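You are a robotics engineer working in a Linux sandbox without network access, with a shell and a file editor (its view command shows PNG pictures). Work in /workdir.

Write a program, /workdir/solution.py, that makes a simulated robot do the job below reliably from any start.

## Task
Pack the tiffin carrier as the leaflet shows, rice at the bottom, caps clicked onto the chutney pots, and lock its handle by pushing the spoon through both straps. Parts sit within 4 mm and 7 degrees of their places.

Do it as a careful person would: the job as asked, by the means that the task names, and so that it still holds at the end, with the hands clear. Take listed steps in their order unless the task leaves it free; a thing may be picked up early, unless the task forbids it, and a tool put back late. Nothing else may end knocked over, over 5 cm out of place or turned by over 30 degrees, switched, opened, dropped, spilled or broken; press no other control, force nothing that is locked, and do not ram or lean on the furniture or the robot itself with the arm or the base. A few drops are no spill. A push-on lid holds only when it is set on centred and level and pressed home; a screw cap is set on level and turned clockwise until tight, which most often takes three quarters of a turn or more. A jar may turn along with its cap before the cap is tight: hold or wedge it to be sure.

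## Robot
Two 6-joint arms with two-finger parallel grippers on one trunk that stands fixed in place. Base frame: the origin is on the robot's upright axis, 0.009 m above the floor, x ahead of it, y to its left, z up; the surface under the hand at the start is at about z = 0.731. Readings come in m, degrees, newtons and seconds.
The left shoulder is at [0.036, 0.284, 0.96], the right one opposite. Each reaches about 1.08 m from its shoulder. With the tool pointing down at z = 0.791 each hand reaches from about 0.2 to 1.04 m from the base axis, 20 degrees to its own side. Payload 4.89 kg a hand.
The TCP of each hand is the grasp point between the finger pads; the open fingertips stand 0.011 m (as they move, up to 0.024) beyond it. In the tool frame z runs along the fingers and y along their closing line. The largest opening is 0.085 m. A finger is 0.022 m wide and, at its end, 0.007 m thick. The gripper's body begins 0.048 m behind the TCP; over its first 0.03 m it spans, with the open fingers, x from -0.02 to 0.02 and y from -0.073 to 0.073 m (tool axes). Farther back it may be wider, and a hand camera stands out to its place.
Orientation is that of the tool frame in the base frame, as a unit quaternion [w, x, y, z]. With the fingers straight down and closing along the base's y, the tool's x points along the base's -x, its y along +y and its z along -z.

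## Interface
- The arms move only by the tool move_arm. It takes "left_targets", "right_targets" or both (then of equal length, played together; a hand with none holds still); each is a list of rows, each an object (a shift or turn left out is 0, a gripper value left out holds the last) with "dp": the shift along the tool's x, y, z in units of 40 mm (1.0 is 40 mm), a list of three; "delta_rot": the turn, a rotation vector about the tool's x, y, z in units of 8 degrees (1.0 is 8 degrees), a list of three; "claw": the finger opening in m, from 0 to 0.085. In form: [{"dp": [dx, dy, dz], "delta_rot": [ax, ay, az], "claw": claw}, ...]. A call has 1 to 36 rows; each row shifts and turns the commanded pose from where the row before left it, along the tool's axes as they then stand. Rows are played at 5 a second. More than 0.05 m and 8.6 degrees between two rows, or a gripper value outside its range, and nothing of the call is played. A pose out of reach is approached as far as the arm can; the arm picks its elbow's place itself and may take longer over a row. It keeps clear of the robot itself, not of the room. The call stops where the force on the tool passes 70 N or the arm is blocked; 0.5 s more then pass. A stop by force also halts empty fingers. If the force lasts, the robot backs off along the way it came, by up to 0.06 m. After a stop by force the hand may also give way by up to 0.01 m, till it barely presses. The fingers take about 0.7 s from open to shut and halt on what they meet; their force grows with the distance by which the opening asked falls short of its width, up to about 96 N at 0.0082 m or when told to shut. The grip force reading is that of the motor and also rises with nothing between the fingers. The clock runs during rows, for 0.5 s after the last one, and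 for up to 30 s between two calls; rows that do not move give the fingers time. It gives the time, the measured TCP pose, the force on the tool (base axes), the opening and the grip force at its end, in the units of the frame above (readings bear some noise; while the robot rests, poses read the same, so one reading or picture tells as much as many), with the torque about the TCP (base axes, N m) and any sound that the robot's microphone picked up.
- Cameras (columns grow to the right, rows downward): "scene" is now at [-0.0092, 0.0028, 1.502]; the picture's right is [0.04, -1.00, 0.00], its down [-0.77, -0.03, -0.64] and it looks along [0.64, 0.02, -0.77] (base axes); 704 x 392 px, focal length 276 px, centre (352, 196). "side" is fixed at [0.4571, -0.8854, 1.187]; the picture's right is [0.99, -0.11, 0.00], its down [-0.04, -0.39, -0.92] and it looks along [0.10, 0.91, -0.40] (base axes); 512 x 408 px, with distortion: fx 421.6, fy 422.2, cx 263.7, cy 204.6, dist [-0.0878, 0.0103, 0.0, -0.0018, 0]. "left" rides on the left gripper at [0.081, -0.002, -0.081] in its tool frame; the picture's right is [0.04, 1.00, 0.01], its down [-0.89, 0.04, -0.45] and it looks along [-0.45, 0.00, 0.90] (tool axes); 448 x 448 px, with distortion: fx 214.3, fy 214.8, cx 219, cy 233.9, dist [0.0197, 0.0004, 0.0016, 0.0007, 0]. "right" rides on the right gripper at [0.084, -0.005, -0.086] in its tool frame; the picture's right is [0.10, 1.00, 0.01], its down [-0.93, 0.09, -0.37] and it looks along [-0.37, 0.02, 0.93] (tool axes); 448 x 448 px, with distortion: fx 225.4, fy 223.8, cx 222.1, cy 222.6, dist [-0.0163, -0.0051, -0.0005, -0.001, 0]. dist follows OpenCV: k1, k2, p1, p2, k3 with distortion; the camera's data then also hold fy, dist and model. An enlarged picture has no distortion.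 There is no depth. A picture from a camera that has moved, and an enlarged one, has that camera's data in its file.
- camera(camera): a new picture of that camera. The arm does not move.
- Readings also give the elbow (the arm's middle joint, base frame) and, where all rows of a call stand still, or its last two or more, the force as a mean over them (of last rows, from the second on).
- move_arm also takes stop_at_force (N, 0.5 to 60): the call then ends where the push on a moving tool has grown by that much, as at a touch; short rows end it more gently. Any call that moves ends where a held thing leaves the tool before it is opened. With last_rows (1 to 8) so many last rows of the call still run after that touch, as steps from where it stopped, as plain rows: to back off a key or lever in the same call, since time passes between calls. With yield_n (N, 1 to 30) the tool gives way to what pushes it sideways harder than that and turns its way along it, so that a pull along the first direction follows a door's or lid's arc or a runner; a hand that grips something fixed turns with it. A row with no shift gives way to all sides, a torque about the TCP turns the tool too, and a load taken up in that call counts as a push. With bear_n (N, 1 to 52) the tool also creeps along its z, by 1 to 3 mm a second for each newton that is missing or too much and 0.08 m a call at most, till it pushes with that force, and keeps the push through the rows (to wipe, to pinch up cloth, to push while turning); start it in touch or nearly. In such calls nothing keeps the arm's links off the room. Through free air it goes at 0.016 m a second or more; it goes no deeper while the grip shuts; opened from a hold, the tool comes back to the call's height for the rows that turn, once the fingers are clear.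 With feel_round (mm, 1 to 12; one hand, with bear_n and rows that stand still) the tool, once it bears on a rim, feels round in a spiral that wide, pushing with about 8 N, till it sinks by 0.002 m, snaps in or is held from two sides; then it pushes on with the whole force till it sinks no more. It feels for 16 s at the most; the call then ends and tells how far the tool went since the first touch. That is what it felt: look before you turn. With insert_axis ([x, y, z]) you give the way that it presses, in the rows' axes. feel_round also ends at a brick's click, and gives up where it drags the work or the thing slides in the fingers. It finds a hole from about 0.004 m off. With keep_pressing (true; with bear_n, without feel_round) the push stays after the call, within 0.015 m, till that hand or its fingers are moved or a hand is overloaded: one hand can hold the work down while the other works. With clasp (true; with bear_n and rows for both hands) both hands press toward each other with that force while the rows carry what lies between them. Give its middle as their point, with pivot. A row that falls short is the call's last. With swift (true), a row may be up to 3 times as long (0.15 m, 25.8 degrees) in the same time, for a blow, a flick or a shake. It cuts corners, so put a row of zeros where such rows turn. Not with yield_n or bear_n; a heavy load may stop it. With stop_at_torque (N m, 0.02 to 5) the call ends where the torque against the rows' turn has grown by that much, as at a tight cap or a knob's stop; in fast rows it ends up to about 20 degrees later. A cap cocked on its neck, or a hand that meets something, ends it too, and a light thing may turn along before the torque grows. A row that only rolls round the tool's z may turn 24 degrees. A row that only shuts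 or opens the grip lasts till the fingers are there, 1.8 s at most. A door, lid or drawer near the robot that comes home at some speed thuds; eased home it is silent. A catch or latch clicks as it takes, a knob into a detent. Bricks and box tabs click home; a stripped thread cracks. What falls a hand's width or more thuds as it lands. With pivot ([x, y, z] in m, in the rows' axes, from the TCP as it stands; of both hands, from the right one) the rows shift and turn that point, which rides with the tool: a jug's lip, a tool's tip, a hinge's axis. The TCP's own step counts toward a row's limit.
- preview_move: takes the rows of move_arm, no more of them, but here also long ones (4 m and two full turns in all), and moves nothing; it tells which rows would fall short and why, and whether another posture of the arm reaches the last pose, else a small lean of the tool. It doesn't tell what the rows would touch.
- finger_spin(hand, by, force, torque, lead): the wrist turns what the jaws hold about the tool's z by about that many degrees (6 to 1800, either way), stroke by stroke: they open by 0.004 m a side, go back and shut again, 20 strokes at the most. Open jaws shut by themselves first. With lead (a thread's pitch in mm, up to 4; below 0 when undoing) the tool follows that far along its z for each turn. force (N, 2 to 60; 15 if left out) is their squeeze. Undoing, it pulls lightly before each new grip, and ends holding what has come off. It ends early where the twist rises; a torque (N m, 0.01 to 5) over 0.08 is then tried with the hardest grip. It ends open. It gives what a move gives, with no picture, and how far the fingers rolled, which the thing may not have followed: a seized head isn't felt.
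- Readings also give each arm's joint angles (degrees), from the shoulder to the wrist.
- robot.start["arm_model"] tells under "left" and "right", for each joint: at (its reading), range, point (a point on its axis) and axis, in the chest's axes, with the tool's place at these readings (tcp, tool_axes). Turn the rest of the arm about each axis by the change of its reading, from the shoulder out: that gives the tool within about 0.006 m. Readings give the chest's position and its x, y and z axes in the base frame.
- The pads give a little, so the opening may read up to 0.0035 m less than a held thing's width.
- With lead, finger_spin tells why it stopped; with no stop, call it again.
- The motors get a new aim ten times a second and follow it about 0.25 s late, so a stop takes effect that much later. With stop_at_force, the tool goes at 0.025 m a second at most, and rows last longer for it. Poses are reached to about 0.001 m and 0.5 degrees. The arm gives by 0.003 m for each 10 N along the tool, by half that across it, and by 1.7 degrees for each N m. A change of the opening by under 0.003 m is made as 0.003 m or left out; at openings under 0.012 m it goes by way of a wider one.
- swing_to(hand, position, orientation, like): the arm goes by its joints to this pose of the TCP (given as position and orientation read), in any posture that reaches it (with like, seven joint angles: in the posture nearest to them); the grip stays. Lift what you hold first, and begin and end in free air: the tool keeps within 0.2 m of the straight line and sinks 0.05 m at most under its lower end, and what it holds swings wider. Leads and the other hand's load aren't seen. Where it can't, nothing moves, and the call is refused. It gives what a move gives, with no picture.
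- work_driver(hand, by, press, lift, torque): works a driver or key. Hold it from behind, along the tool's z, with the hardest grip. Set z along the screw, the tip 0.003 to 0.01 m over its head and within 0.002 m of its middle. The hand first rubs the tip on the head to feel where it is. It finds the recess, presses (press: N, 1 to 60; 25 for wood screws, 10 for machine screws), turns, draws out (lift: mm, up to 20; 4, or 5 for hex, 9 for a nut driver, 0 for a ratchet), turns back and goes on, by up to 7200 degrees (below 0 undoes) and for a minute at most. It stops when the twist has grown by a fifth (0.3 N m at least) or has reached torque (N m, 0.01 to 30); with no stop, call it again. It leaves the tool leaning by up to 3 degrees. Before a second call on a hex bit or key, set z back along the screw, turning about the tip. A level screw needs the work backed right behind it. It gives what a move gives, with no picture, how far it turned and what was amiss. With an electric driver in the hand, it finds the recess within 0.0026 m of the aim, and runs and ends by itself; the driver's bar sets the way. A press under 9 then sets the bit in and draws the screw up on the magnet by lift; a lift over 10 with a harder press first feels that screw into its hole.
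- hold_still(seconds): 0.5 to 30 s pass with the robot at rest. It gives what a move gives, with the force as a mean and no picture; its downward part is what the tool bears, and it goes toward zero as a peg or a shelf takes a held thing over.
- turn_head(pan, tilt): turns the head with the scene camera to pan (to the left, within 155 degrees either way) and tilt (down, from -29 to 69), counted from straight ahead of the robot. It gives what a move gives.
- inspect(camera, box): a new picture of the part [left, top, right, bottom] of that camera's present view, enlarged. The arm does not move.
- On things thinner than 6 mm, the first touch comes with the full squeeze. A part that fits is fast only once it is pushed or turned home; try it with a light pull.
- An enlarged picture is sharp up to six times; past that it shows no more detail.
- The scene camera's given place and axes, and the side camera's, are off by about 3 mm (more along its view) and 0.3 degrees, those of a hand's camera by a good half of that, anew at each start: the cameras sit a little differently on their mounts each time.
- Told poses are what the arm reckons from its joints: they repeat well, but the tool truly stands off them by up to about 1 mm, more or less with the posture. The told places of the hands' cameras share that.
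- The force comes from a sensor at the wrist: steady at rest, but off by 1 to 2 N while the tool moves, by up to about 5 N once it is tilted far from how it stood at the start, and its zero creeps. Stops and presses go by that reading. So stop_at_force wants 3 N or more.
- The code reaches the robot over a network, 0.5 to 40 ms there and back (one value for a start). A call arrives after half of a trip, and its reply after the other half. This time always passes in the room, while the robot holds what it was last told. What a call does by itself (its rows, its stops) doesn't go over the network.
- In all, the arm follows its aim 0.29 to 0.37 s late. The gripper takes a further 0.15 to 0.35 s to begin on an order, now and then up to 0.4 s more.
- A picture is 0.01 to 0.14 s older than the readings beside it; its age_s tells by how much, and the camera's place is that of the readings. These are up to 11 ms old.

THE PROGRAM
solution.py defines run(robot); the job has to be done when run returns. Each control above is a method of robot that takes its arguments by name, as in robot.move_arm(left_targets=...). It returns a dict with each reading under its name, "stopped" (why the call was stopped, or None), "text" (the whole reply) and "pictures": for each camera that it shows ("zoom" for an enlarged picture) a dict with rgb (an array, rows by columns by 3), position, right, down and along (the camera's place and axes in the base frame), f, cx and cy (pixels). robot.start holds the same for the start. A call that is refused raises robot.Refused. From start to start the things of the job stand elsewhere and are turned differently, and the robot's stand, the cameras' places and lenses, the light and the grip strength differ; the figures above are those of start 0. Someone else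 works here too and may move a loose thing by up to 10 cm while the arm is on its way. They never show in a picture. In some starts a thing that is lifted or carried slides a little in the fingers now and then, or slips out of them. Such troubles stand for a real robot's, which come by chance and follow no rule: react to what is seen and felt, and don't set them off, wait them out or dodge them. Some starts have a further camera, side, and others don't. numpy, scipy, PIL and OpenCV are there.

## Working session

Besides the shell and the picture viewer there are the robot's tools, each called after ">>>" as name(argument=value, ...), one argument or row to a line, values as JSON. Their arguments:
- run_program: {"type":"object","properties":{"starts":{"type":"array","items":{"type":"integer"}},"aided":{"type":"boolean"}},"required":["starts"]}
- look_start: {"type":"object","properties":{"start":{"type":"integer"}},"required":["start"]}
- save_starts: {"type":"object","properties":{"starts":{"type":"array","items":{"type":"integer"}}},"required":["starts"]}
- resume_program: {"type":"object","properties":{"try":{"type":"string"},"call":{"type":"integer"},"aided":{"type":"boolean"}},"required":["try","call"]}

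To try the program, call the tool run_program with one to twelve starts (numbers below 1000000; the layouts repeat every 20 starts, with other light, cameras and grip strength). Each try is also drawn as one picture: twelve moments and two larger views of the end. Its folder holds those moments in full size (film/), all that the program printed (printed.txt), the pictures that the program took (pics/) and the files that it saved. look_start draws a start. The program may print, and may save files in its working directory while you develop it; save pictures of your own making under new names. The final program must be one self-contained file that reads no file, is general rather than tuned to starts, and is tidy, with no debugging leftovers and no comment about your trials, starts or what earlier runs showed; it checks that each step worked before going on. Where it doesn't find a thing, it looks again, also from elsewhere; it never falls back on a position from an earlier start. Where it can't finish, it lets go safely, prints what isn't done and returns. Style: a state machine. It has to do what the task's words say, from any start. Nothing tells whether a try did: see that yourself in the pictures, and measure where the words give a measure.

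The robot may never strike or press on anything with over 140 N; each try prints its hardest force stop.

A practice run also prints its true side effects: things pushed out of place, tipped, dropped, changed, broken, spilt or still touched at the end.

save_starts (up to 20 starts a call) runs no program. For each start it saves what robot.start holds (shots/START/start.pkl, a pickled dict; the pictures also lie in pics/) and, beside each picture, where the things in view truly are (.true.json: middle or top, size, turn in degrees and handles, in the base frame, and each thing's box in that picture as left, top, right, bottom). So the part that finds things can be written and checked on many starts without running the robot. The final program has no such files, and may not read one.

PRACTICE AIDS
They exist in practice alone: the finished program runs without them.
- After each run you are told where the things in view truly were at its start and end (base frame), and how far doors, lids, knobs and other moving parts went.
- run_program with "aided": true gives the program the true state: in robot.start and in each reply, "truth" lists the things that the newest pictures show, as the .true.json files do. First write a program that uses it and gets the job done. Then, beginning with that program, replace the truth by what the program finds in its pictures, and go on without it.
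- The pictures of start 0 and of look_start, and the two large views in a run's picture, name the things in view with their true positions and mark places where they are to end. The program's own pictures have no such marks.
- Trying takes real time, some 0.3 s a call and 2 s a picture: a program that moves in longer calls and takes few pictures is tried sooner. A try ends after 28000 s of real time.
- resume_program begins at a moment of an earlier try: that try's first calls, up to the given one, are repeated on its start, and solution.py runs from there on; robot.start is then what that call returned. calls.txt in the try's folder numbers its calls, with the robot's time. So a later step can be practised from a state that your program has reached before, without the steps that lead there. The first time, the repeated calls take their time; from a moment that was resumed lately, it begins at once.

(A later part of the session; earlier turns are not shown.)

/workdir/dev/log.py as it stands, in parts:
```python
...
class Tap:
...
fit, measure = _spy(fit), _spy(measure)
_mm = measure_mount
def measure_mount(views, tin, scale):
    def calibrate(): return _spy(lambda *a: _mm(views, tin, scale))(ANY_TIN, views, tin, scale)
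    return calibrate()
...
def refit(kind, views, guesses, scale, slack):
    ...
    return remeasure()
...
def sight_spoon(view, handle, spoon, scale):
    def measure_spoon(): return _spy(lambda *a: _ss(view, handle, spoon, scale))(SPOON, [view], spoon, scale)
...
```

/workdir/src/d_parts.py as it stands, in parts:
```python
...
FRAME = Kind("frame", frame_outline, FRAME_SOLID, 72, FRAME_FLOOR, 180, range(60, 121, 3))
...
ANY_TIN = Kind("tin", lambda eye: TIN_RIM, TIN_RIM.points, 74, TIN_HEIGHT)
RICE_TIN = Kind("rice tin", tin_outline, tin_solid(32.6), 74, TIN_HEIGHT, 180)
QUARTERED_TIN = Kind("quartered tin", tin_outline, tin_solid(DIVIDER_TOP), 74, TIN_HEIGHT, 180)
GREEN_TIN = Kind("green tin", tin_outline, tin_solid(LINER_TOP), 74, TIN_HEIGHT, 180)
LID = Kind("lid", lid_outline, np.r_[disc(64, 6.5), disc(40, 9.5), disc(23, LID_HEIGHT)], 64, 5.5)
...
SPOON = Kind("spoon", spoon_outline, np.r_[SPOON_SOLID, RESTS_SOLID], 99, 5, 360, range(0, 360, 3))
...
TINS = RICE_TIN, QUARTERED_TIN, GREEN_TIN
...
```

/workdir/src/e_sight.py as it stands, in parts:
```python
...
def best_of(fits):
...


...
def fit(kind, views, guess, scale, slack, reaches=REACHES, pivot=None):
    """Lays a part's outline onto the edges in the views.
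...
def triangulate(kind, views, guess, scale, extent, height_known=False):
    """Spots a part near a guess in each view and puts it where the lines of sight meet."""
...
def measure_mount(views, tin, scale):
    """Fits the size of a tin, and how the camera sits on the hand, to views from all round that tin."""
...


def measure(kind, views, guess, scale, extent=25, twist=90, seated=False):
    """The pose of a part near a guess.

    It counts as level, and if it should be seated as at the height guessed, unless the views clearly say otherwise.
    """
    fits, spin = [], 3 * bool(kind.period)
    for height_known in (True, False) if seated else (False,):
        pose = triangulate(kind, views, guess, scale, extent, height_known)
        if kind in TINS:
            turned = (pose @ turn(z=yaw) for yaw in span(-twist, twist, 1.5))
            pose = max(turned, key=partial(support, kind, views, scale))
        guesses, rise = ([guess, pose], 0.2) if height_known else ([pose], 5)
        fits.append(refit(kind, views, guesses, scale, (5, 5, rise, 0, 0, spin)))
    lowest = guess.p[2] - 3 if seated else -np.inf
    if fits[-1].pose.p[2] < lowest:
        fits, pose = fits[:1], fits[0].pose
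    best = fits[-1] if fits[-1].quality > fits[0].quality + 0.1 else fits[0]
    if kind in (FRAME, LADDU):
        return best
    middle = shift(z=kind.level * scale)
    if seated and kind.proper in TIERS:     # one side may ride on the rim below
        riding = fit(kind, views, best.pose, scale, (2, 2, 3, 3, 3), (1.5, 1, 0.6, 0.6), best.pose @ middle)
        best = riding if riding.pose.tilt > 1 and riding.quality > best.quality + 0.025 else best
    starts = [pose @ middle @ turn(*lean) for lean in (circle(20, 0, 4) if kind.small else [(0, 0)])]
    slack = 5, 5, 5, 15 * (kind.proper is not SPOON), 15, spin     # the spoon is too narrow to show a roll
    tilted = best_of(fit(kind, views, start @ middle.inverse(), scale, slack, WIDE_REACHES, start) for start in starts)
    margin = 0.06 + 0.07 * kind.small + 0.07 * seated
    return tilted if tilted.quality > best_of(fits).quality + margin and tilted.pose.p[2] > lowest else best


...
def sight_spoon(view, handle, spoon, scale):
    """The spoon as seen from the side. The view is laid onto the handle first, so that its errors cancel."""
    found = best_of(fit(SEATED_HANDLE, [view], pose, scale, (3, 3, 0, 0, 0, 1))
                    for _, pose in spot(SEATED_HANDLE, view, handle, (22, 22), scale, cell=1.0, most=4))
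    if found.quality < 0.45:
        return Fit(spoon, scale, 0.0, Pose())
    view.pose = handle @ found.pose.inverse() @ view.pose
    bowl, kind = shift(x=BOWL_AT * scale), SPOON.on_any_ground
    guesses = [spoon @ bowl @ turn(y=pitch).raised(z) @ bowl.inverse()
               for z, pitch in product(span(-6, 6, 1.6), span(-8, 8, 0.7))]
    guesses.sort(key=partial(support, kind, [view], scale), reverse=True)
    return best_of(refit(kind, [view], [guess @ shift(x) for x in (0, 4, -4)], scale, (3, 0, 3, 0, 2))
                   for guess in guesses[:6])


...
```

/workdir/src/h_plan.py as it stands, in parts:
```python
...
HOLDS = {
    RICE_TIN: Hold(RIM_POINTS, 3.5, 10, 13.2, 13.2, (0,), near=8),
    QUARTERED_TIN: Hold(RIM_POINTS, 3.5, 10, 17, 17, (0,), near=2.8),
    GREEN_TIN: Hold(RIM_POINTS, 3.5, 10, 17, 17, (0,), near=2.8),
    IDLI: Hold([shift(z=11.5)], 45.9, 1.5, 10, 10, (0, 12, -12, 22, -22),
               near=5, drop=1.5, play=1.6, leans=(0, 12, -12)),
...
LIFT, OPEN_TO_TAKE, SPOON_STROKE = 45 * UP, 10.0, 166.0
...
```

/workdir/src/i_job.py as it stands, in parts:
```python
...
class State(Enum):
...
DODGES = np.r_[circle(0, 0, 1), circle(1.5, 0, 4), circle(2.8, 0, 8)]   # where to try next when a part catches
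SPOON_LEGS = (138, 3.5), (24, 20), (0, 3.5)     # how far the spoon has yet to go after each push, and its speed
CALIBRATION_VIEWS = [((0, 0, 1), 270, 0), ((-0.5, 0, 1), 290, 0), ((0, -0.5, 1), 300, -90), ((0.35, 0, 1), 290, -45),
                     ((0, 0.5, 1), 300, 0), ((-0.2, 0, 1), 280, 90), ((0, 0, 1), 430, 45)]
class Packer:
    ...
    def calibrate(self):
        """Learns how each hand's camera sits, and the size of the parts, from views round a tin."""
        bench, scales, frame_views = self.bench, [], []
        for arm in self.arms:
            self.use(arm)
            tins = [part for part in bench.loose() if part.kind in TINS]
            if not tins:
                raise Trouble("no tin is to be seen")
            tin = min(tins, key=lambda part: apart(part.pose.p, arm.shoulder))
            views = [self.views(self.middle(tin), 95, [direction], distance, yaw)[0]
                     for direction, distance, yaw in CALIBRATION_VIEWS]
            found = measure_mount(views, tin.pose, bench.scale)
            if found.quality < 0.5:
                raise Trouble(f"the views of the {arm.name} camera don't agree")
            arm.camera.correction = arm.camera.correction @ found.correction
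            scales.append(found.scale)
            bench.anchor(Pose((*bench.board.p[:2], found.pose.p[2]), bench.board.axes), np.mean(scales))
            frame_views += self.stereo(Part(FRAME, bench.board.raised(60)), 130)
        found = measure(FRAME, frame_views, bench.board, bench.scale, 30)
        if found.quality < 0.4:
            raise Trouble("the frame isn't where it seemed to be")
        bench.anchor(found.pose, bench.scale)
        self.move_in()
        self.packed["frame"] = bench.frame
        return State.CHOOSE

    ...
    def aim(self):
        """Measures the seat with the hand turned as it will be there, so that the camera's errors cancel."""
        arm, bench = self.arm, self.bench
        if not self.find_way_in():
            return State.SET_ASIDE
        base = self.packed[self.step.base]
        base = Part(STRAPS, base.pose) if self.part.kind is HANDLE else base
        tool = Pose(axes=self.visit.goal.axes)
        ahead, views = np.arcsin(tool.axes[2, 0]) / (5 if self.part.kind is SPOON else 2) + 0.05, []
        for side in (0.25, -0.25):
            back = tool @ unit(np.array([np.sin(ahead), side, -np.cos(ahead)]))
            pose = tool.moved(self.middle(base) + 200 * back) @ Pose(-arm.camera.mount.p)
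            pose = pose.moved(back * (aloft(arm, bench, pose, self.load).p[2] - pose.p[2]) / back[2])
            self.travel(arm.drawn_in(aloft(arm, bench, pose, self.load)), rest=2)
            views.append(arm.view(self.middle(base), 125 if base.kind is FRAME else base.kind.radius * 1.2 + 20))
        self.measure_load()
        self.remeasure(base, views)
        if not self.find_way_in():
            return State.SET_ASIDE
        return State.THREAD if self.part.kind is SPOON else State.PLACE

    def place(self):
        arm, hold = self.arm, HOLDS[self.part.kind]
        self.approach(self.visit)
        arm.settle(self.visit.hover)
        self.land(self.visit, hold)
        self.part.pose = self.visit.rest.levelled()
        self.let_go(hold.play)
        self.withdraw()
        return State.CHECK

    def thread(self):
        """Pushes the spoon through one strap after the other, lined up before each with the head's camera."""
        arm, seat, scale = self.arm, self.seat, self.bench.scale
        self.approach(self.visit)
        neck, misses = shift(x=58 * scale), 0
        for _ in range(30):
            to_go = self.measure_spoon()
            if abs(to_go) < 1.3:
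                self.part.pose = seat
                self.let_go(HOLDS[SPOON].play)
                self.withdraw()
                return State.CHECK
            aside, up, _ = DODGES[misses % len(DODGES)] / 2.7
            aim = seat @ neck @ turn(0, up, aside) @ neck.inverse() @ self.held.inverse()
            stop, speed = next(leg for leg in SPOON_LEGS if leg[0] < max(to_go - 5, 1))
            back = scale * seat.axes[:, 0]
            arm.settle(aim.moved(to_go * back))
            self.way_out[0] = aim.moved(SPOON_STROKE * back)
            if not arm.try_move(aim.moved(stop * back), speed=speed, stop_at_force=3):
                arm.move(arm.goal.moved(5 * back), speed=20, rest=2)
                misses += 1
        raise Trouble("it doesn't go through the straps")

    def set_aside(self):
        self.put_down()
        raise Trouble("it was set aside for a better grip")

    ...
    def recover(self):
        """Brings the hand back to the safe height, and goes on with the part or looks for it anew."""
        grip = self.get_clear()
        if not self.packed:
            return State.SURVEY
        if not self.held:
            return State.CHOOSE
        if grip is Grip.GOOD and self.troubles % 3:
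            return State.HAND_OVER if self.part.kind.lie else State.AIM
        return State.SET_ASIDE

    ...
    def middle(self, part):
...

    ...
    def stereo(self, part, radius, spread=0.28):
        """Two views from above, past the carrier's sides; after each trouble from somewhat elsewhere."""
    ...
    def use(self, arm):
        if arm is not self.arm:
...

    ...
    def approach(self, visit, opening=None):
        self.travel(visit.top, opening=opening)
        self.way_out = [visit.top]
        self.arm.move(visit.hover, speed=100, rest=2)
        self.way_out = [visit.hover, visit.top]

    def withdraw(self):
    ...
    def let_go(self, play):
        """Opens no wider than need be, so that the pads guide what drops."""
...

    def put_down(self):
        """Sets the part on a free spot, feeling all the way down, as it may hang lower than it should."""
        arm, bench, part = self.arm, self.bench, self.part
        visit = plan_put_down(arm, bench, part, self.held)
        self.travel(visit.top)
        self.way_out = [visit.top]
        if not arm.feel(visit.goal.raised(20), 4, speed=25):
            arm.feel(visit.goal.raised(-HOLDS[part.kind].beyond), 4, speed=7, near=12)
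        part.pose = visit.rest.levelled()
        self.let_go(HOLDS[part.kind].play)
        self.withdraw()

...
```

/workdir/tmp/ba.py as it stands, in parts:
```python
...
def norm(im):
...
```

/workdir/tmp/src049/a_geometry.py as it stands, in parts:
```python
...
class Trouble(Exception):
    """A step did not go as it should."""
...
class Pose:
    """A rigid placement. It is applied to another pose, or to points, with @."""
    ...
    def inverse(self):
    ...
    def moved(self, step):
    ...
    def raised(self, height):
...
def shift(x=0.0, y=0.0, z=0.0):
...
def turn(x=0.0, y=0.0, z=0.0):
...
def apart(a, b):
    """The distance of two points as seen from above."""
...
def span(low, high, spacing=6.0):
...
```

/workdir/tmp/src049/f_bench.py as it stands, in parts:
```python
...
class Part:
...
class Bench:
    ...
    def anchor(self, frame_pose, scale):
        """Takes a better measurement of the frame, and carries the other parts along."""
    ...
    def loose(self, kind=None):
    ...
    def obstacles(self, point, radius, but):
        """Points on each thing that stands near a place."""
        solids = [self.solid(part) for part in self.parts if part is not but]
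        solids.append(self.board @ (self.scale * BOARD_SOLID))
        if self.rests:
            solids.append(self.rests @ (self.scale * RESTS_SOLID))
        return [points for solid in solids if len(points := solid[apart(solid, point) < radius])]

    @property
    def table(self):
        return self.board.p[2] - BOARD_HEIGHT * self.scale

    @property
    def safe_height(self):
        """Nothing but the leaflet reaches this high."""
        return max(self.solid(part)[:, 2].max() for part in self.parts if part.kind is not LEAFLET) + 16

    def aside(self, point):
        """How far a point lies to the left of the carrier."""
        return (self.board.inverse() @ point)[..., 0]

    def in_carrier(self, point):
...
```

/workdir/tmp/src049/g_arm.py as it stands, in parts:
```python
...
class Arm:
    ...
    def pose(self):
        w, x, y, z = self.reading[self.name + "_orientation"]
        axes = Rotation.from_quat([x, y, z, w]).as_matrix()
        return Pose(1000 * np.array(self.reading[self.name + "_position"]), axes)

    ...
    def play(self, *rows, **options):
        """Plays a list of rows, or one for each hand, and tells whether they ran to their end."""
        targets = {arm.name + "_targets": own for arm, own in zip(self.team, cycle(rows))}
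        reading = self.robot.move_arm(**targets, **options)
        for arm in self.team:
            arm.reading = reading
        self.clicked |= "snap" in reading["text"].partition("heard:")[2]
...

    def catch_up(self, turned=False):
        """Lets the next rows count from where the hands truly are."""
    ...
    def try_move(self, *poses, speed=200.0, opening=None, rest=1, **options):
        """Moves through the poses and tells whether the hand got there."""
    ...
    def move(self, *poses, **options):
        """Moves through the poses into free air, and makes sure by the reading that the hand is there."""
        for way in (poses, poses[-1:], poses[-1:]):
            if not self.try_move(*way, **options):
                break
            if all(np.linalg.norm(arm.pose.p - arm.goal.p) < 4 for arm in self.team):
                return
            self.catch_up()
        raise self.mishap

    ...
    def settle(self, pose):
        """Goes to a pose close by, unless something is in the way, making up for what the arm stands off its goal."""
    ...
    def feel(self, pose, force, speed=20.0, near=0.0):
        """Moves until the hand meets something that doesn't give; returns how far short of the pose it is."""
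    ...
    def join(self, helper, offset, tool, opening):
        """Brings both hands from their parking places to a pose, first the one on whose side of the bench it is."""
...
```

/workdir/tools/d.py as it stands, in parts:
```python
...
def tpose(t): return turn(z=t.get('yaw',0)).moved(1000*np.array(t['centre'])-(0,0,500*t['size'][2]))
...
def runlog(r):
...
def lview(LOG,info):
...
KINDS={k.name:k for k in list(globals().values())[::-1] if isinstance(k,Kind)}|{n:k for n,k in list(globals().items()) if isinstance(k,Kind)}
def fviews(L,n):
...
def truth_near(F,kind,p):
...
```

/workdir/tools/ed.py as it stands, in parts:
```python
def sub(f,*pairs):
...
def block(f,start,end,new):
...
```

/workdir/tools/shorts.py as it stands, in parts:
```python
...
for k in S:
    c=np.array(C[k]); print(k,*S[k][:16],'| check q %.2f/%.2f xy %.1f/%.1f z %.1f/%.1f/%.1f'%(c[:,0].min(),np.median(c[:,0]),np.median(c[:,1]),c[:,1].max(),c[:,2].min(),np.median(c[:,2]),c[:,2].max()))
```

```bash
cd /workdir && ls runs | tr '\n' ' '; echo; for r in runs/049_* runs/034_*; do echo -n "$r: "; grep -E "calibrate tin" $r/trace.txt | sed -E 's/.*q ([0-9.]+).* s ([0-9.]+) \| err (\[[^]]*\]).*/q \1 s \2 \3;/' | tr '\n' ' '; echo; done; cat tools/d.py; cat tmp/y5.py
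```

```text
002_start0 003_start0 004_start0 005_start0 006_start0 007_start0 008_start0 009_start0 010_start0 011_start0 012_start0 013_start0 014_start0 015_start0 016_start1 016_start3 017_start0 017_start2 017_start4 017_start6 017_start7 017_start9 018_start0 018_start1 019_start0 019_start1 020_start0 021_start2 021_start3 021_start4 021_start9 022_start4 023_start4 024_start2 024_start3 024_start5 024_start6 024_start7 024_start8 024_start9 025_start2 025_start5 025_start6 025_start7 026_start3 026_start5 026_start7 026_start8 027_start0 027_start1 027_start2 027_start5 027_start6 027_start7 027_start8 027_start9 028_start20 028_start21 028_start22 028_start23 028_start24 028_start25 028_start26 028_start27 028_start28 028_start29 028_start43 028_start44 029_start20 030_start20 031_start43 032_start40 032_start41 032_start42 032_start45 032_start46 032_start47 032_start48 032_start49 032_start62 032_start63 032_start64 032_start69 033_start27 033_start29 033_start42 033_start46 034_start60 034_start61 034_start65 034_start66 034_start67 034_start68 034_start80 034_start82 034_start83 034_start84 034_start86 034_start89 035_start100 035_start101 035_start102 035_start103 035_start104 035_start105 035_start106 035_start107 035_start108 035_start109 036_start120 036_start127 037_start103 038_start103 039_start62 040_start62 041_start104 042_start102 043_start101 044_start102 045_start100 046_start108 047_start108 048_start103 049_start104 049_start120 049_start140 049_start141 049_start142 049_start143 049_start144 049_start145 049_start146 049_start147 049_start148 049_start149 
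runs/049_start104: q 0.92 s 1.0287 [0.1 0.3 0.1]; q 0.80 s 1.0312 [-0.   0.7 -0.7]; 
runs/049_start120: q 0.94 s 0.9994 [0.6 0.4 0.2]; q 0.70 s 0.9916 [ 0.7  0.3 -0. ]; 
runs/049_start140: q 0.82 s 1.0090 [ 0.9 -0.3 -0.3]; q 0.78 s 1.0011 [ 0.9  0.3 -0. ]; 
runs/049_start141: q 0.75 s 1.0448 [-0.7  0.1 -0.5]; q 0.93 s 1.0465 [-1.3 -0.3 -1.2]; 
runs/049_start142: q 0.93 s 0.9987 [ 0.5  0.2 -0.4]; q 0.71 s 1.0038 [-0.1  0.9 -0.2]; 
runs/049_start143: q 0.90 s 1.0188 [ 0.6 -0.5 -0.6]; q 0.90 s 1.0192 [ 0.2 -0.4 -1. ]; 
runs/049_start144: q 0.90 s 1.0275 [0.6 0.3 0.3]; q 0.82 s 1.0267 [ 0.7  0.8 -0.2]; 
runs/049_start145: q 0.95 s 1.0285 [-0.7 -0.3 -0.5]; q 0.90 s 1.0260 [ 1.   0.3 -0.1]; 
runs/049_start146: q 0.86 s 1.0379 [ 0.1 -0.1 -0.7]; q 0.92 s 1.0315 [-0.   0.6 -1. ]; 
runs/049_start147: q 0.91 s 1.0697 [ 0.9 -0.1 -1.2]; q 0.79 s 1.0700 [ 0.3  0.4 -0.7]; 
runs/049_start148: q 0.78 s 1.0156 [ 0.5 -0.  -1.2]; q 0.92 s 1.0147 [ 0.3 -0.1 -0.8]; 
runs/049_start149: q 0.86 s 1.0705 [-0.3  0.2 -0.7]; q 0.73 s 1.0705 [-0.4  0.1 -1.1]; 
runs/034_start60: q 0.84 s 0.9949 [0.6 1.  0.8]; q 0.81 s 0.9997 [ 0.3 -0.8 -0.1]; 
runs/034_start61: q 0.76 s 1.0434 [-0.8  0.2 -0.5]; q 0.91 s 1.0470 [ 0.2 -0.6 -1.2]; 
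runs/034_start65: q 0.93 s 1.0289 [-0.3 -0.7 -0.2]; q 0.91 s 1.0255 [ 0.2  0.1 -0.7]; 
runs/034_start66: q 0.93 s 1.0303 [ 0.2 -0.3 -0.5]; q 0.95 s 1.0310 [ 0.1 -0.4 -0.8]; 
runs/034_start67: q 0.94 s 1.0665 [ 0.1 -0.1 -0.7]; q 0.85 s 1.0637 [-0.  -0.1 -0.2]; 
runs/034_start68: q 0.80 s 1.0154 [ 0.6 -0.1 -0.5]; q 0.82 s 1.0155 [-1.1  0.9  0.1]; 
runs/034_start80: q 0.92 s 1.0031 [ 0.4  0.  -0. ]; q 0.79 s 1.0005 [0.3 0.6 0.1]; 
runs/034_start82: q 0.89 s 1.0029 [ 0.4  0.8 -0. ]; q 0.79 s 0.9987 [-0.5  1.  -0.5]; 
runs/034_start83: q 0.86 s 1.0159 [ 0.8  0.1 -0.8]; q 0.90 s 1.0236 [ 0.1  0.3 -1.7]; 
runs/034_start84: q 0.91 s 1.0291 [-0.1 -0.7 -0.3]; q 0.76 s 1.0304 [ 0.3  0.1 -0.6]; 
runs/034_start86: q 0.92 s 1.0312 [ 0.4  0.  -0.7]; q 0.94 s 1.0308 [ 0.5  0.1 -1. ]; 
runs/034_start89: q 0.95 s 1.0679 [-0.9  1.5 -0.3]; q 0.81 s 1.0704 [-0.4  0.2 -1.2]; 
import sys,pickle,glob,fnmatch,json,types
import numpy as np,cv2
np.set_printoptions(precision=2,suppress=True,linewidth=200)
for _f in sorted(glob.glob('/workdir/src/*.py')): exec(compile(open(_f).read(),_f,'exec'))
def data(run):
    return pickle.load(open(run+'/data.pkl','rb'))
def mkview(e,corr=Pose()):
    return View(e['pic'],corr,e['tool'] and Pose(*e['tool']),e['opening'])
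def sheet(ims,cols,out='/workdir/tmp/a.png',k=1):
    if k!=1: ims=[cv2.resize(i,None,fx=k,fy=k,interpolation=cv2.INTER_AREA) for i in ims]
    rows=[ims[i:i+cols] for i in range(0,len(ims),cols)]
    W=max(sum(i.shape[1] for i in r) for r in rows); Hh=sum(max(i.shape[0] for i in r) for r in rows)
    M=np.zeros((Hh,W,3),np.uint8); y=0
    for r in rows:
        x=0
        for i in r: M[y:y+i.shape[0],x:x+i.shape[1]]=i if i.ndim==3 else i[...,None]; x+=i.shape[1]
        y+=max(i.shape[0] for i in r)
    cv2.imwrite(out,M[...,::-1])
def label(im,t):
    im=np.ascontiguousarray(im).copy(); cv2.putText(im,str(t),(3,16),0,0.55,(255,255,0),1); return im
def kind_of(name):
    for k,K in (('rice','RICE_TIN'),('quartered','QUARTERED_TIN'),('green','GREEN_TIN'),('frame','FRAME'),('idli','IDLI'),('chutney','POT'),('cap','CAP'),('laddu','LADDU'),('lid','LID'),('handle','HANDLE'),('spoon','SPOON')):
        if k in name: return globals()[K]
def tpose(t): return turn(z=t.get('yaw',0)).moved(1000*np.array(t['centre'])-(0,0,500*t['size'][2]))
def draw(v,kind,pose,scale,k=1,col=(0,255,0),im=None):
    im=cv2.resize(v.rgb,None,fx=k,fy=k,interpolation=cv2.INTER_CUBIC) if im is None else im
    o=kind.seen(pose,scale,v.pose.p); vis=v.shows(o.points)
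    for u,s in zip((v.pixels(o.points)+.5)*k-.5,vis):
        if abs(u).max()<5000: cv2.circle(im,(int(round(u[0])),int(round(u[1]))),1,col if s else (255,0,0),-1)
    return im
RUNS=sorted(glob.glob('/workdir/runs/01[67]_*'),key=lambda r:r[-1])
def things_of(D):
    out={}
    for e in D:
        for t in e['truth'] or []:
            if t['size'][0]<.25: out[t['name'],tuple(np.round(t['centre'],2))]=t
    return list(out.values())
CAL=pickle.load(open('/workdir/tmp/cal.pkl','rb'))
def cview(r,e): return mkview(e,Pose(*CAL[r[-1],e['cam']][:2]) if e['cam']!='scene' else Pose())
CAL0=pickle.load(open('/workdir/tmp/cal0.pkl','rb'))
def old(run):
    return {e['tag']:e for e in pickle.load(open('/workdir/runs/%s_start0/log.pkl'%run,'rb'))}
def oview(e):
    c=CAL0.get(e['cam'],np.zeros(6)); corr=turn(*np.degrees(c[3:6])).moved(1000*c[:3])
    return View(e['pic'],corr,otool(e) if e['cam']==e['hand'] else None,min(85,1000*e['w']))
def otool(e): return Pose(1000*e['p'],e['R'])

def runlog(r):
    r=glob.glob('/workdir/runs/'+r+'*')[0]
    return pickle.load(open(r+'/log.pkl','rb'))
def lview(LOG,info):
    i,corr,tool,opening=info
    p=dict(LOG[i][2]['pictures']['zoom']); p['rgb']=cv2.imdecode(p['rgb'],1)[...,::-1].copy()
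    return View(p,Pose(*corr),tool and Pose(*tool),opening)
KINDS={k.name:k for k in list(globals().values())[::-1] if isinstance(k,Kind)}|{n:k for n,k in list(globals().items()) if isinstance(k,Kind)}
def fviews(L,n):
    f=L[1][n]; return KINDS[f['kind']],[lview(L[0],i) for i in f['views']],Pose(*f['guess']),Pose(*f['pose']),f['scale']
def truth_near(F,kind,p):
    ts=[t for t in F['truth'] or [] if kind_of(t['name']) is kind and t['size'][0]<.26]
    return min(ts,key=lambda t:np.linalg.norm(1000*np.array(t['centre'])-p.p),default=None)
def supportfn(kind,v,pose,s,reach=1.2):
    o=kind.seen(pose,s,v.pose.p); o=o[v.shows(o.points)]
    a,e,st=nearest_edges(v,o,kind.tint,reach); ok=st>2
    n=a@pose.axes; n*=np.sign(np.sum(n*(pose.inverse()@o.points-UP*kind.level*s),1))[:,None]
    return np.degrees(np.arcsin(n[ok,2])),(e*np.sum(n*(a@pose.axes),1))[ok]/s
def binned(x,y,edges):
    x,y=np.concatenate(x),np.concatenate(y)
    return ' '.join('%d:%.2f'%((a+b)/2,np.median(y[(x>=a)&(x<b)])) for a,b in zip(edges,edges[1:]) if ((x>=a)&(x<b)).sum()>8)
import io,zlib
def snap(run,call=None,L=None):
    S=(L or runlog(run))[2]
    if call is None: return sorted(S)
    class U(pickle.Unpickler):
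        def persistent_load(self, i):
            return {"kind": lambda: KINDS[i[1]], "robot": lambda: None, "class": lambda: globals()[i[1]], "rgb": lambda: np.zeros(i[1], np.uint8)}[i[0]]()
    return U(io.BytesIO(zlib.decompress(S[max(c for c in S if c<=call)]))).load()[0]
def upgrade(P):
    for a in getattr(P,"arms",()):
        if not hasattr(a,'helpers'): a.helpers={}; a.wrist=-UP*a.hand_length
        if not hasattr(a,'margin'): a.margin=0.
    if hasattr(P,'arms'):
        P.arms[1].other,P.arms[0].other=P.arms
        if P.bench and not hasattr(P.bench,'rests'): P.bench.rests=next((p.home for p in P.bench.parts+[P.part] if p and p.kind is SPOON),None)
    return P
_snap=snap
def snap(*a,**k): return upgrade(_snap(*a,**k))
def desc(g_): return "%s yaw %.0f pitch %.0f roll %.0f" % (g_.p.round(),(g_ @ turn(y=180)).yaw, np.degrees(np.arcsin(g_.axes[2, 0])), np.degrees(np.arcsin(g_.axes[2, 1])))
import sys; sys.path.insert(0,'/workdir/tools')
from d import *
from multiprocessing import Pool
name=sys.argv[1]
def one(r):
    L=runlog(r); out=[]; held=None; lastn=-9
    for n,F in enumerate(L[1]):
        if F['who']=='take': held=None
        if F['who']=='measure_load' and F['kind']==name:
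            k,vs,g,p,s=fviews(L,n); t=truth_near(F,k,p); tool=Pose(*F['views'][0][2])
            if not t: continue
            held=held or tool.inverse()@g
            f=measure_held(k,vs,tool,held,s,1)
            if f.quality>.58: held=tool.inverse()@f.pose
            c=1000*np.array(t['centre']); e=lambda q:np.linalg.norm(q@(0,0,500*t['size'][2])-c)
            if e(p)<30: out.append((e(p),e(f.pose),F['quality'],f.quality))
    return r,np.array(out).reshape(-1,4)
R=Pool(2).map(one,[r[14:] for r in sorted(glob.glob('/workdir/runs/03[24]_*')+glob.glob('/workdir/runs/04[3479]_*'))])
A=np.vstack([a for r,a in R]); print(len(A)); print(np.percentile(A,[0,5,50,90,100],axis=0).round(2))
for r,a in R:
    if len(a) and a[:,:2].max()>3.2: print(r,' '.join('%.0f>%.0f(%.2f)'%(x[0],x[1],x[3]) for x in a))
```

```bash
cd /workdir && cat > tmp/z1.py <<'E'
import sys; sys.path.insert(0,'/workdir/tools')
from d import *
from multiprocessing import Pool
def one(r):
    L=runlog(r)
    cal=[n for n,F in enumerate(L[1]) if F['who']=='calibrate' and F['kind']=='tin']
    if len(cal)!=2: return None
    F0=L[1][cal[0]]
    ts=[t for t in F0['truth'] if ' tin' in t['name']]
    true=ts[0]['size'][2]/.047
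    V=[fviews(L,n) for n in cal]
    cams=[L[0][L[1][n]['views'][0][0]][1]['camera'] for n in cal]
    slack, reaches = np.array((8, 8, 8, 0, 0, 0, 0.03, 2, 2, 2, 0.2, 0.2, 0.2)), (6, 4, 3, 2, 1, 0.6, 0.6)
    A=[measure_mount(v[1],v[3],v[4]) for v in V]
    w=[1/(1.02-a.quality)**2 for a in A]
    s=np.average([a.scale for a in A],weights=w)
    sl=slack.copy(); sl[6]=0
    B=[fit(ANY_TIN,v[1],a.pose,s,sl,reaches) for v,a in zip(V,A)]
    out={}
    for tag,C,sc in (('a',A,np.mean([a.scale for a in A])),('b',B,s)):
        for n,F in enumerate(L[1]):
            if F['who'] in('look','remeasure','check') and F['kind'] in('rice tin','quartered tin','green tin','pot','cap','lid'):
                cam=L[0][F['views'][0][0]][1]['camera']; c=C[cams.index(cam)].correction
                vs=[lview(L[0],(i[0],(c.p,c.axes),i[2],i[3])) for i in F['views']]
                k=KINDS[F['kind']]; p=Pose(*F['pose']); t=truth_near(F,k,p)
                if not t or t['tilt']>1: continue
                f=fit(k if F['who']=='look' else k.on_any_ground,vs,Pose(tpose(t).p,p.axes),sc,(3,3,5,0,0,1))
                out.setdefault((tag,cam),[]).append(np.r_[f.pose.p-tpose(t).p,f.quality])
    return r,ts[0]['size'],[a.scale for a in A],[a.quality for a in A],s,{k:np.median(v,0) for k,v in out.items()},[a.correction.p for a in A+B]
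R=[x for x in Pool(2).map(one,[r[14:] for r in sorted(glob.glob('/workdir/runs/034_*')+glob.glob('/workdir/runs/049_*'))]) if x]
for r,size,ss,q,s,o,c in R:
    print(r,size[1:],'%.4f %.4f'%tuple(ss),np.round(q,2),'-> %.4f'%s,'z', ' '.join('%s%s %.1f(%.2f)'%(k[0],k[1][0],o[k][2],o[k][3]) for k in sorted(o,key=lambda k:k[::-1])))
for t in 'ab':
    E=np.array([v for x in R for k,v in x[5].items() if k[0]==t]); print(t,E.mean(0),E.std(0))
E
time python tmp/z1.py
```

```text
034_start60 [0.127, 0.047] 0.9946 0.9998 [0.83 0.81] -> 0.9968 z al 0.0(0.73) bl 0.3(0.74) ar -0.2(0.79) br -0.5(0.81)
034_start61 [0.132, 0.049] 1.0419 1.0471 [0.76 0.91] -> 1.0463 z al -1.3(0.73) bl -1.0(0.73) ar 0.2(0.79) br -0.3(0.80)
034_start65 [0.13, 0.048] 1.0291 1.0254 [0.93 0.91] -> 1.0275 z al 0.2(0.77) bl -0.2(0.78) ar -0.1(0.86) br 0.2(0.86)
034_start66 [0.131, 0.048] 1.0300 1.0309 [0.93 0.95] -> 1.0306 z al -0.5(0.71) bl -0.4(0.70) ar 0.8(0.85) br 0.7(0.85)
034_start67 [0.135, 0.05] 1.0672 1.0646 [0.94 0.85] -> 1.0667 z al 0.0(0.84) bl -0.2(0.83) ar 0.4(0.85) br 0.5(0.84)
034_start68 [0.128, 0.047] 1.0152 1.0158 [0.8  0.82] -> 1.0155 z al -0.1(0.77) bl -0.0(0.78) ar 0.2(0.83) br 0.2(0.83)
034_start80 [0.127, 0.047] 1.0017 1.0018 [0.92 0.79] -> 1.0017 z al -0.0(0.80) bl 0.0(0.80) ar 0.1(0.82) br 0.1(0.82)
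034_start82 [0.126, 0.046] 1.0019 0.9987 [0.89 0.79] -> 1.0011 z al 0.3(0.70) bl -0.1(0.71) ar 0.4(0.86) br 0.5(0.83)
034_start83 [0.129, 0.047] 1.0170 1.0238 [0.86 0.9 ] -> 1.0215 z al -0.6(0.70) bl 0.0(0.70) ar 0.4(0.78) br 0.2(0.81)
034_start84 [0.131, 0.048] 1.0291 1.0290 [0.91 0.76] -> 1.0291 z al -0.0(0.79) bl -0.0(0.79) ar 0.3(0.84) br 0.4(0.84)
034_start86 [0.131, 0.048] 1.0309 1.0315 [0.92 0.94] -> 1.0312 z al -0.7(0.71) bl -0.6(0.72) ar 0.2(0.87) br 0.2(0.87)
034_start89 [0.135, 0.05] 1.0679 1.0700 [0.95 0.81] -> 1.0681 z al -0.4(0.82) bl -0.1(0.81) ar 0.1(0.80) br -0.0(0.81)
049_start104 [0.131, 0.048] 1.0289 1.0312 [0.92 0.8 ] -> 1.0293 z al 0.0(0.76) bl 0.3(0.76) ar 0.1(0.82) br -0.2(0.82)
049_start120 [0.127, 0.047] 0.9995 0.9915 [0.93 0.7 ] -> 0.9990 z al 1.0(0.77) bl 0.1(0.78) ar -1.8(0.76) br -0.3(0.80)
049_start140 [0.127, 0.047] 1.0084 1.0010 [0.82 0.78] -> 1.0053 z al 1.6(0.65) bl 0.9(0.67) ar -0.2(0.79) br 0.4(0.79)
049_start141 [0.132, 0.049] 1.0445 1.0454 [0.75 0.93] -> 1.0453 z al -0.5(0.78) bl -0.5(0.78) ar -0.7(0.82) br -0.7(0.83)
049_start142 [0.126, 0.046] 0.9992 1.0039 [0.92 0.71] -> 0.9996 z al -1.4(0.72) bl -0.9(0.73) ar 0.6(0.74) br 0.1(0.75)
049_start143 [0.129, 0.047] 1.0182 1.0193 [0.9 0.9] -> 1.0188 z al 0.2(0.71) bl 0.3(0.71) ar 0.5(0.81) br 0.4(0.81)
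049_start144 [0.131, 0.048] 1.0271 1.0274 [0.9  0.82] -> 1.0272 z al 0.4(0.75) bl 0.5(0.75) ar -0.0(0.83) br -0.1(0.83)
049_start145 [0.13, 0.048] 1.0284 1.0266 [0.95 0.9 ] -> 1.0279 z al -0.5(0.77) bl -0.7(0.79) ar -0.1(0.82) br 0.1(0.82)
049_start146 [0.131, 0.048] 1.0372 1.0301 [0.86 0.92] -> 1.0320 z al 0.9(0.61) bl -0.1(0.63) ar -0.6(0.81) br -0.2(0.80)
049_start147 [0.135, 0.05] 1.0695 1.0700 [0.91 0.79] -> 1.0696 z al -0.7(0.79) bl -0.7(0.79) ar 0.2(0.82) br 0.1(0.82)
049_start148 [0.128, 0.047] 1.0153 1.0147 [0.78 0.92] -> 1.0148 z al -1.0(0.77) bl -1.0(0.77) ar -0.5(0.80) br -0.4(0.80)
049_start149 [0.135, 0.05] 1.0706 1.0706 [0.85 0.73] -> 1.0706 z al -0.7(0.76) bl -0.7(0.75) ar 0.2(0.77) br 0.2(0.77)
a [ 0.02  0.04 -0.06  0.78] [0.45 0.47 0.61 0.05]
b [ 0.03  0.04 -0.07  0.78] [0.46 0.47 0.43 0.05]
real	1m20.616s
user	2m31.649s
sys	0m4.198s
```

```bash
cd /workdir && cat > tmp/z2.py <<'E'
import sys; sys.path.insert(0,'/workdir/tools')
from d import *
from multiprocessing import Pool
def one(r):
    L=runlog(r); out=[]; held=None
    for n,F in enumerate(L[1]):
        if F['kind']!='spoon': continue
        i=F['views'][0][0]
        if F['who']=='measure_load':
            held=Pose(*F['views'][0][2]).inverse()@Pose(*F['pose']); cam=L[0][i][1]['camera']; out.append('|')
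        if F['who']=='measure_spoon':
            j=max(k for k in range(i) if L[0][k][0]=='move_arm'); rd=L[0][j][2]
            w,x,y,z=rd[cam+'_orientation']; tool=Pose(1000*np.array(rd[cam+'_position']),Rotation.from_quat([x,y,z,w]).as_matrix())
            p=Pose(*F['pose']); t=truth_near(F,SPOON,p)
            if not t: continue
            c=1000*np.array(t['centre']); ax=p.axes[:,0]
            out.append('%.1f/%.1f'%((p.p-c)@ax,((tool@held).p-c)@ax))
        if F['who']=='check':
            p=Pose(*F['pose']); t=truth_near(F,SPOON,p)
            if t: out.append('CHK err %.1f d %.1f'%((p.p-1000*np.array(t['centre']))@p.axes[:,0],(p.p-F['guess'][0])@p.axes[:,0]))
    return r,' '.join(out).replace('| |','|').replace('| |','|')
for r,o in Pool(2).map(one,[r[14:] for r in sorted(glob.glob('/workdir/runs/03[24]_*')+glob.glob('/workdir/runs/049_*'))]): print(r,o[:230])
E
python tmp/z2.py
```

```text
032_start40 | 1.6/0.5 1.1/0.2 1.2/-0.3 2.3/0.5 CHK err -0.7 d -0.2
032_start41 | 1.0/-0.5 1.6/-0.5 1.4/-0.2 0.3/-0.6 CHK err -0.4 d -0.0
032_start42 
032_start45 | 2.2/-0.1 2.6/-0.8 2.1/-0.9 3.8/-0.6 2.2/-0.4 CHK err 0.6 d -3.0
032_start46 | 0.6/0.4 -0.6/0.4 0.5/1.1 1.5/1.1 CHK err -0.8 d 0.9
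032_start47 | -0.2/-0.0 1.6/-0.5 1.9/-0.8 1.8/-0.4 1.2/-0.5 CHK err -0.1 d -0.8
032_start48 | 0.6/-0.2 1.4/0.3 3.1/0.4 2.9/0.2 6.4/0.1 3.4/-0.4 3.7/0.2 CHK err -0.1 d -2.5
032_start49 | -0.1/-1.0 -0.2/-1.1 -0.6/-1.6 4.4/-1.0 2.3/-1.3 0.2/-0.8 -0.0/-0.9 CHK err -0.3 d -0.6
032_start62 |
032_start63 | 2.3/-0.6 3.2/0.0 1.7/-0.5 1.9/0.2 CHK err 0.3 d 0.5
032_start64 | 1.6/0.7 2.8/0.7 3.1/0.8 3.2/0.6 CHK err 0.3 d -1.9
032_start69 | -0.2/-0.3 -0.2/-0.5 -0.2/-0.9 1.1/-0.7 CHK err 0.0 d 0.6
034_start60 | 0.4/0.8 0.6/0.9 0.8/0.6 2.2/0.2 2.0/0.5 CHK err 0.4 d -0.8
034_start61 | -0.3/1.1 -0.7/0.8 0.6/0.9 2.4/1.4 2.2/1.1 CHK err 0.2 d -0.9
034_start65 | -0.0/-1.0 2.6/-0.8 1.0/-0.8 1.9/-1.0 1.6/-1.7 -0.8/-1.5 -0.8/-1.5 CHK err -0.3 d -0.6
034_start66 | 1.8/-0.1 -0.2/-0.6 2.0/0.2 4.2/0.3 3.4/-0.5 CHK err 0.7 d -2.8
034_start67 | -0.7/-1.3 -0.8/-1.0 -0.2/-0.9 0.6/-1.1 CHK err -0.3 d -0.3
034_start68 | 1.6/0.7 1.1/0.4 0.7/-0.1 2.7/0.4 1.4/0.1 1.5/-0.0 1.7/0.4 2.9/0.1 2.8/-0.1 2.8/0.0 3.1/-0.1 3.3/-0.3 3.7/-0.3 5.7/0.3 7.2/0.4 7.3/-1.6 -1.5/-0.0 -2.3/-1.3 2.5/0.4 -0.8/-1.4 -2.0/-1.6 -3.4/-2.5 -0.9/0.0 0.1/-1.9 -4.8/-3.8 -2.3/-2
034_start80 | -0.6/-1.0 -0.4/-1.2 0.2/-0.5 -1.9/-1.1 -1.1/-0.2 CHK err -0.9 d 1.3
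034_start82 | -0.9/0.2 -0.9/0.0 -0.1/-0.3 0.9/-0.2 CHK err -0.2 d 0.8
034_start83 | -0.0/0.2 -0.4/0.3 -0.6/0.6 1.8/-0.2 3.9/-0.3 5.6/0.0 CHK err -0.7 d -2.1
034_start84 | -0.2/-0.9 1.7/-0.6 1.8/-0.2 1.0/-1.0 CHK err 0.0 d -0.9
034_start86 | 1.2/-0.1 0.5/-0.2 1.0/0.6 2.8/0.3 3.3/0.3 CHK err 0.3 d -1.0
034_start89 | 0.5/-0.4 0.0/-0.2 -0.2/-0.1 1.3/-0.4 1.1/-0.2 CHK err 0.2 d -1.2
049_start104 | 0.7/-0.2 -0.3/-0.8 -1.2/-1.0 2.5/-0.5 2.3/-0.8 CHK err -1.2 d -2.2
049_start120 | -0.7/-1.3 0.2/-1.1 -0.6/-1.5 -1.0/-1.9 CHK err -1.4 d -0.6
049_start140 | 0.1/-0.5 0.6/-0.7 1.4/-0.8 1.2/-1.3 CHK err -0.4 d -1.7
049_start141 | 2.2/0.3 1.7/-0.3 1.8/-0.7 2.6/-0.2 CHK err 0.3 d -0.3
049_start142 | -0.8/-0.3 1.6/0.2 3.9/0.4 3.7/0.2 CHK err 0.9 d -2.3
049_start143 | 0.1/-0.6 -0.4/-1.1 2.0/-0.9 2.1/-0.7 CHK err -0.3 d -2.0
049_start144 | -0.1/-1.3 1.2/-0.9 -0.3/-1.7 0.8/-1.5 1.1/-1.1 CHK err 0.1 d -0.0
049_start145 | -0.8/-1.8 -0.2/-1.5 0.2/-1.9 1.1/-1.7 CHK err -0.6 d -1.2
049_start146 | 2.1/-0.4 0.2/-1.4 0.7/-0.6 0.6/-1.4 CHK err -0.1 d 0.2
049_start147 | 1.1/-0.8 2.4/0.2 0.8/-0.6 0.5/-0.6 CHK err 0.3 d -0.1
049_start148 | 0.7/-0.6 2.1/-0.9 2.3/-0.9 1.4/-1.2 CHK err -0.7 d -2.7
049_start149 | 2.1/0.0 3.6/-0.7 2.5/-0.7 -1.2/-0.8 2.6/-0.5 -0.4/0.0 3.5/-0.4 -1.1/-0.8 2.7/-0.7 -0.3/-0.3 2.6/-0.4 -1.7/-0.8 -0.5/0.1 0.6/-0.9 1.8/-0.1 0.5/-0.3 1.0/-0.3 1.0/-0.3 0.8/-0.3 0.9/-0.3 0.8/-0.2 0.7/-0.4 1.2/-0.1 0.9/-0.2 1.1/-0.1 
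```

```bash
cd /workdir && cat > tmp/p.py <<'E'
import sys; sys.path.insert(0,'tools')
from ed import *
sub('e_','''    return best_of(refit(kind, [view], [guess @ shift(x) for x in (0, 4, -4)], scale, (3, 0, 3, 0, 2))
                   for guess in guesses[:6])
''','''    return best_of(refit(kind, [view], [guess], scale, (0, 0, 3, 0, 2)) for guess in guesses[:6])
''','''    """The spoon as seen from the side. The view is laid onto the handle first, so that its errors cancel."""''',
'''    """The spoon's height and pitch. The view is laid onto the handle first, so that its errors cancel."""''')
block('e_','def measure_mount(','def measure(','''def fit_mount(views, tin, scale, scale_slack=0.0):
    """Fits how the camera sits on the hand to views from all round a tin."""
    slack = 8, 8, 8, 0, 0, 0, scale_slack, 2, 2, 2, 0.2, 0.2, 0.2
    return fit(ANY_TIN, views, tin, scale, slack, (6, 4, 3, 2, 1, 0.6, 0.6))


def measure_size(views, tin, scale):
    """A tin's pose and size, from the views of a camera whose place on the hand isn't known well yet."""
    return best_of(fit_mount(views, triangulate(ANY_TIN, views, tin, size, 30), size, 0.03)
                   for size in scale * span(0.95, 1.05, 0.026))


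''')
block('i_','        bench, scales, frame_views = self.bench, [], []','        found = measure(FRAME, frame_views','''        bench, rounds, frame_views = self.bench, [], []
        for arm in self.arms:
            self.use(arm)
            tins = [part for part in bench.loose() if part.kind in TINS]
            if not tins:
                raise Trouble("no tin is to be seen")
            tin = min(tins, key=lambda part: apart(part.pose.p, arm.shoulder))
            views = [self.views(self.middle(tin), 95, [direction], distance, yaw)[0]
                     for direction, distance, yaw in CALIBRATION_VIEWS]
            found = measure_size(views, tin.pose, bench.scale)
            if found.quality < 0.5:
                raise Trouble(f"the views of the {arm.name} camera don't agree")
            bench.anchor(Pose((*bench.board.p[:2], found.pose.p[2]), bench.board.axes), found.scale)
            rounds.append((arm, views, found))
        sizes, weights = zip(*((found.scale, (1.02 - found.quality) ** -2) for _, _, found in rounds))
        bench.anchor(bench.board, np.average(sizes, weights=weights))
        for arm, views, found in reversed(rounds):
            arm.camera.correction = arm.camera.correction @ fit_mount(views, found.pose, bench.scale).correction
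            self.use(arm)
            frame_views += self.stereo(Part(FRAME, bench.board.raised(60)), 130)
''')
block('i_','        arm, seat, scale = self.arm, self.seat, self.bench.scale\n        self.approach(self.visit)','    def set_aside(','''        self.approach(self.visit)
        misses = 0
        for stop, speed in SPOON_LEGS:
            while not self.push_spoon(stop, speed, DODGES[misses % len(DODGES)] / 2.7):
                misses += 1
                if misses == 2 * len(DODGES):
                    raise Trouble("it doesn't go through the straps")
        self.part.pose = self.seat
        self.let_go(HOLDS[SPOON].play)
        self.withdraw()
        return State.CHECK

''')
sub('i_','''    def put_down(self):
''','''    def push_spoon(self, stop, speed, dodge):
        """Lines the spoon up and pushes it on; tells whether it got there. Where it meets something, it backs off."""
        arm, scale = self.arm, self.bench.scale
        neck, back, to_go = shift(x=58 * scale), scale * self.seat.axes[:, 0], self.measure_spoon()
        aim = self.seat @ neck @ turn(y=dodge[1], z=dodge[0]) @ neck.inverse() @ self.held.inverse()
        arm.settle(aim.moved(to_go * back))
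        self.way_out[0] = aim.moved(SPOON_STROKE * back)
        if arm.try_move(aim.moved(stop * back), speed=speed, stop_at_force=3):
            return True
        arm.move(arm.goal.moved(5 * back), speed=20, rest=2)
        return False

    def put_down(self):
''',
'''        self.arm.move(visit.hover, speed=100, rest=2)
        self.way_out = [visit.hover''','''        if not self.held:
            self.arm.move(visit.hover, speed=100, rest=2)
        elif self.arm.feel(visit.hover, 4, speed=25):
            raise Trouble("it met something on its way down")
        self.way_out = [visit.hover''')
sub('g_','''    @property
    def touched(self):''','''    @property
    def force(self):
        return np.array(self.reading[self.name + "_force"])

    @property
    def touched(self):''',
'''        for way in (poses, poses[-1:], poses[-1:]):
            if not self.try_move(*way, **options):
                break
            if all(np.linalg.norm(arm.pose.p - arm.goal.p) < 4 for arm in self.team):
                return
            self.catch_up()
''','''        load = self.force
        for way in (poses, poses[-1:], poses[-1:]):
            if np.linalg.norm(self.force - load) > 7 or not self.try_move(*way, **options):
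                break
            if all(np.linalg.norm(arm.pose.p - arm.goal.p) < 4 for arm in self.team):
                return
            self.catch_up()
''')
sub('/workdir/dev/log.py','''_mm = measure_mount
def measure_mount(views''','''_mm = measure_size
def measure_size(views''')
E
python tmp/p.py; cat src/f_bench.py | sed -n 1,60p
cat > tmp/z3.py <<'E'
import sys; sys.path.insert(0,'/workdir/tools')
from d import *
from multiprocessing import Pool
def one(r):
    L=runlog(r); out=[]; held=None; k=0
    for n,F in enumerate(L[1]):
        if F['kind']!='spoon': continue
        i=F['views'][0][0]
        if F['who']=='measure_load':
            held=Pose(*F['views'][0][2]).inverse()@Pose(*F['pose']); cam=L[0][i][1]['camera']; k=0
        if F['who']=='measure_spoon' and k<3:
            k+=1
            j=max(k for k in range(i) if L[0][k][0]=='move_arm'); rd=L[0][j][2]
            w,x,y,z=rd[cam+'_orientation']; tool=Pose(1000*np.array(rd[cam+'_position']),Rotation.from_quat([x,y,z,w]).as_matrix())
            p=Pose(*F['pose']); t=truth_near(F,SPOON,p)
            if not t: continue
            c=1000*np.array(t['centre'])-(0,0,500*t['size'][2])
            v=lview(L[0],(i,(np.zeros(3),np.eye(3)),None,None))
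            f=sight_spoon(v,Pose(*F['handle']),tool@held,F['scale'])
            out.append((p.p[2]-c[2],f.pose.p[2]-c[2],(tool@held).p[2]-c[2],F['quality'],f.quality))
    return r,np.array(out).reshape(-1,5)
R=Pool(2).map(one,[r[14:] for r in sorted(glob.glob('/workdir/runs/03[24]_*')+glob.glob('/workdir/runs/049_*'))])
A=np.vstack([a for r,a in R]); print(np.percentile(A,[0,5,50,95,100],axis=0)); print(A.std(0))
E
python tmp/z3.py
```

```text
# ------------------------------------------------------------------------------------------- what is on the bench

@dataclass(eq=False)
class Part:
    kind: Kind
    pose: Pose
    loose: bool = True
    tries: int = 0
    slips: int = 0
    grasps: tuple = ()      # the tool poses in which it has been taken so far


class Bench:
    """Where the parts are, as last seen. The board's frame is that of the carrier: x to the left, y to the robot."""

    def __init__(self, frame_pose, scale):
        self.board, self.scale = frame_pose, scale
        self.frame = Part(FRAME, frame_pose, loose=False)
        self.parts = [self.frame]
        self.rests = None       # where the spoon lay, once it has been taken

    def anchor(self, frame_pose, scale):
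        """Takes a better measurement of the frame, and carries the other parts along."""
        for part in self.parts:
            part.pose = Pose(frame_pose.p + (part.pose.p - self.board.p) * scale / self.scale, part.pose.axes)
        self.board = self.frame.pose = frame_pose
        self.scale = scale

    def loose(self, kind=None):
        return [part for part in self.parts if part.loose and kind in (None, part.kind.proper)]

    def solid(self, part):
        return part.pose @ (part.kind.solid * (1 if part.kind is LEAFLET else self.scale))

    def obstacles(self, point, radius, but):
        """Points on each thing that stands near a place."""
        solids = [self.solid(part) for part in self.parts if part is not but]
        solids.append(self.board @ (self.scale * BOARD_SOLID))
        if self.rests:
            solids.append(self.rests @ (self.scale * RESTS_SOLID))
        return [points for solid in solids if len(points := solid[apart(solid, point) < radius])]

    @property
    def table(self):
        return self.board.p[2] - BOARD_HEIGHT * self.scale

    @property
    def safe_height(self):
        """Nothing but the leaflet reaches this high."""
        return max(self.solid(part)[:, 2].max() for part in self.parts if part.kind is not LEAFLET) + 16

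    def aside(self, point):
        """How far a point lies to the left of the carrier."""
        return (self.board.inverse() @ point)[..., 0]

    def in_carrier(self, point):
        return apart(point, self.frame.pose.p) < TIN_RADIUS * self.scale

[[-1.7  -1.7  -1.45  0.45  0.45]
 [-1.02 -1.04 -0.62  0.51  0.48]
 [ 0.34  0.35  0.33  0.67  0.64]
 [ 2.48  2.73  1.99  0.79  0.76]
 [ 7.13  7.69  3.1   0.83  0.78]]
[1.27 1.45 0.81 0.09 0.08]
```

```bash
cd /workdir && cat >> tmp/z3.py <<'E'
for r,a in R:
    if len(a) and np.abs(a[:,:3]).max()>2: print(r,' | '.join('%.1f %.1f %.1f q%.2f'%(x[0],x[1],x[2],x[4]) for x in a))
E
python tmp/z3.py | tail -n +7; for r in runs/03[24]_* runs/049_*; do echo -n "${r#runs/}:$(sed -n '/THREAD/,$p' $r/trace.txt | grep -c "force': 3.*TOUCH") "; done
```

```text
032_start41 1.8 1.8 0.7 q0.72 | 1.3 1.3 0.1 q0.68 | 1.1 3.4 0.2 q0.46
032_start46 -1.0 -1.0 1.2 q0.77 | -0.2 -0.3 2.7 q0.63 | -1.0 -1.0 2.5 q0.56
032_start63 1.0 1.0 0.7 q0.62 | 1.1 1.1 1.0 q0.58 | 2.3 2.0 0.3 q0.52
034_start68 7.1 7.7 1.9 q0.45 | 3.6 5.0 1.0 q0.50 | 5.6 7.3 1.3 q0.47
034_start83 2.5 2.5 1.6 q0.75 | 1.8 1.8 1.9 q0.75 | 2.6 2.6 3.1 q0.73
049_start142 0.2 0.2 2.3 q0.61 | 0.2 0.2 2.0 q0.57 | 0.7 1.0 2.7 q0.53
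049_start143 1.7 1.7 0.1 q0.66 | 2.9 2.9 1.2 q0.64 | 2.3 2.8 1.2 q0.52
032_start40:0 032_start41:0 032_start42:0 032_start45:1 032_start46:0 032_start47:1 032_start48:3 032_start49:1 032_start62:0 032_start63:0 032_start64:0 032_start69:0 034_start60:0 034_start61:0 034_start65:2 034_start66:0 034_start67:0 034_start68:15 034_start80:0 034_start82:0 034_start83:2 034_start84:0 034_start86:0 034_start89:1 049_start104:0 049_start120:0 049_start140:0 049_start141:0 049_start142:0 049_start143:0 049_start144:1 049_start145:0 049_start146:0 049_start147:0 049_start148:0 049_start149:0 
```

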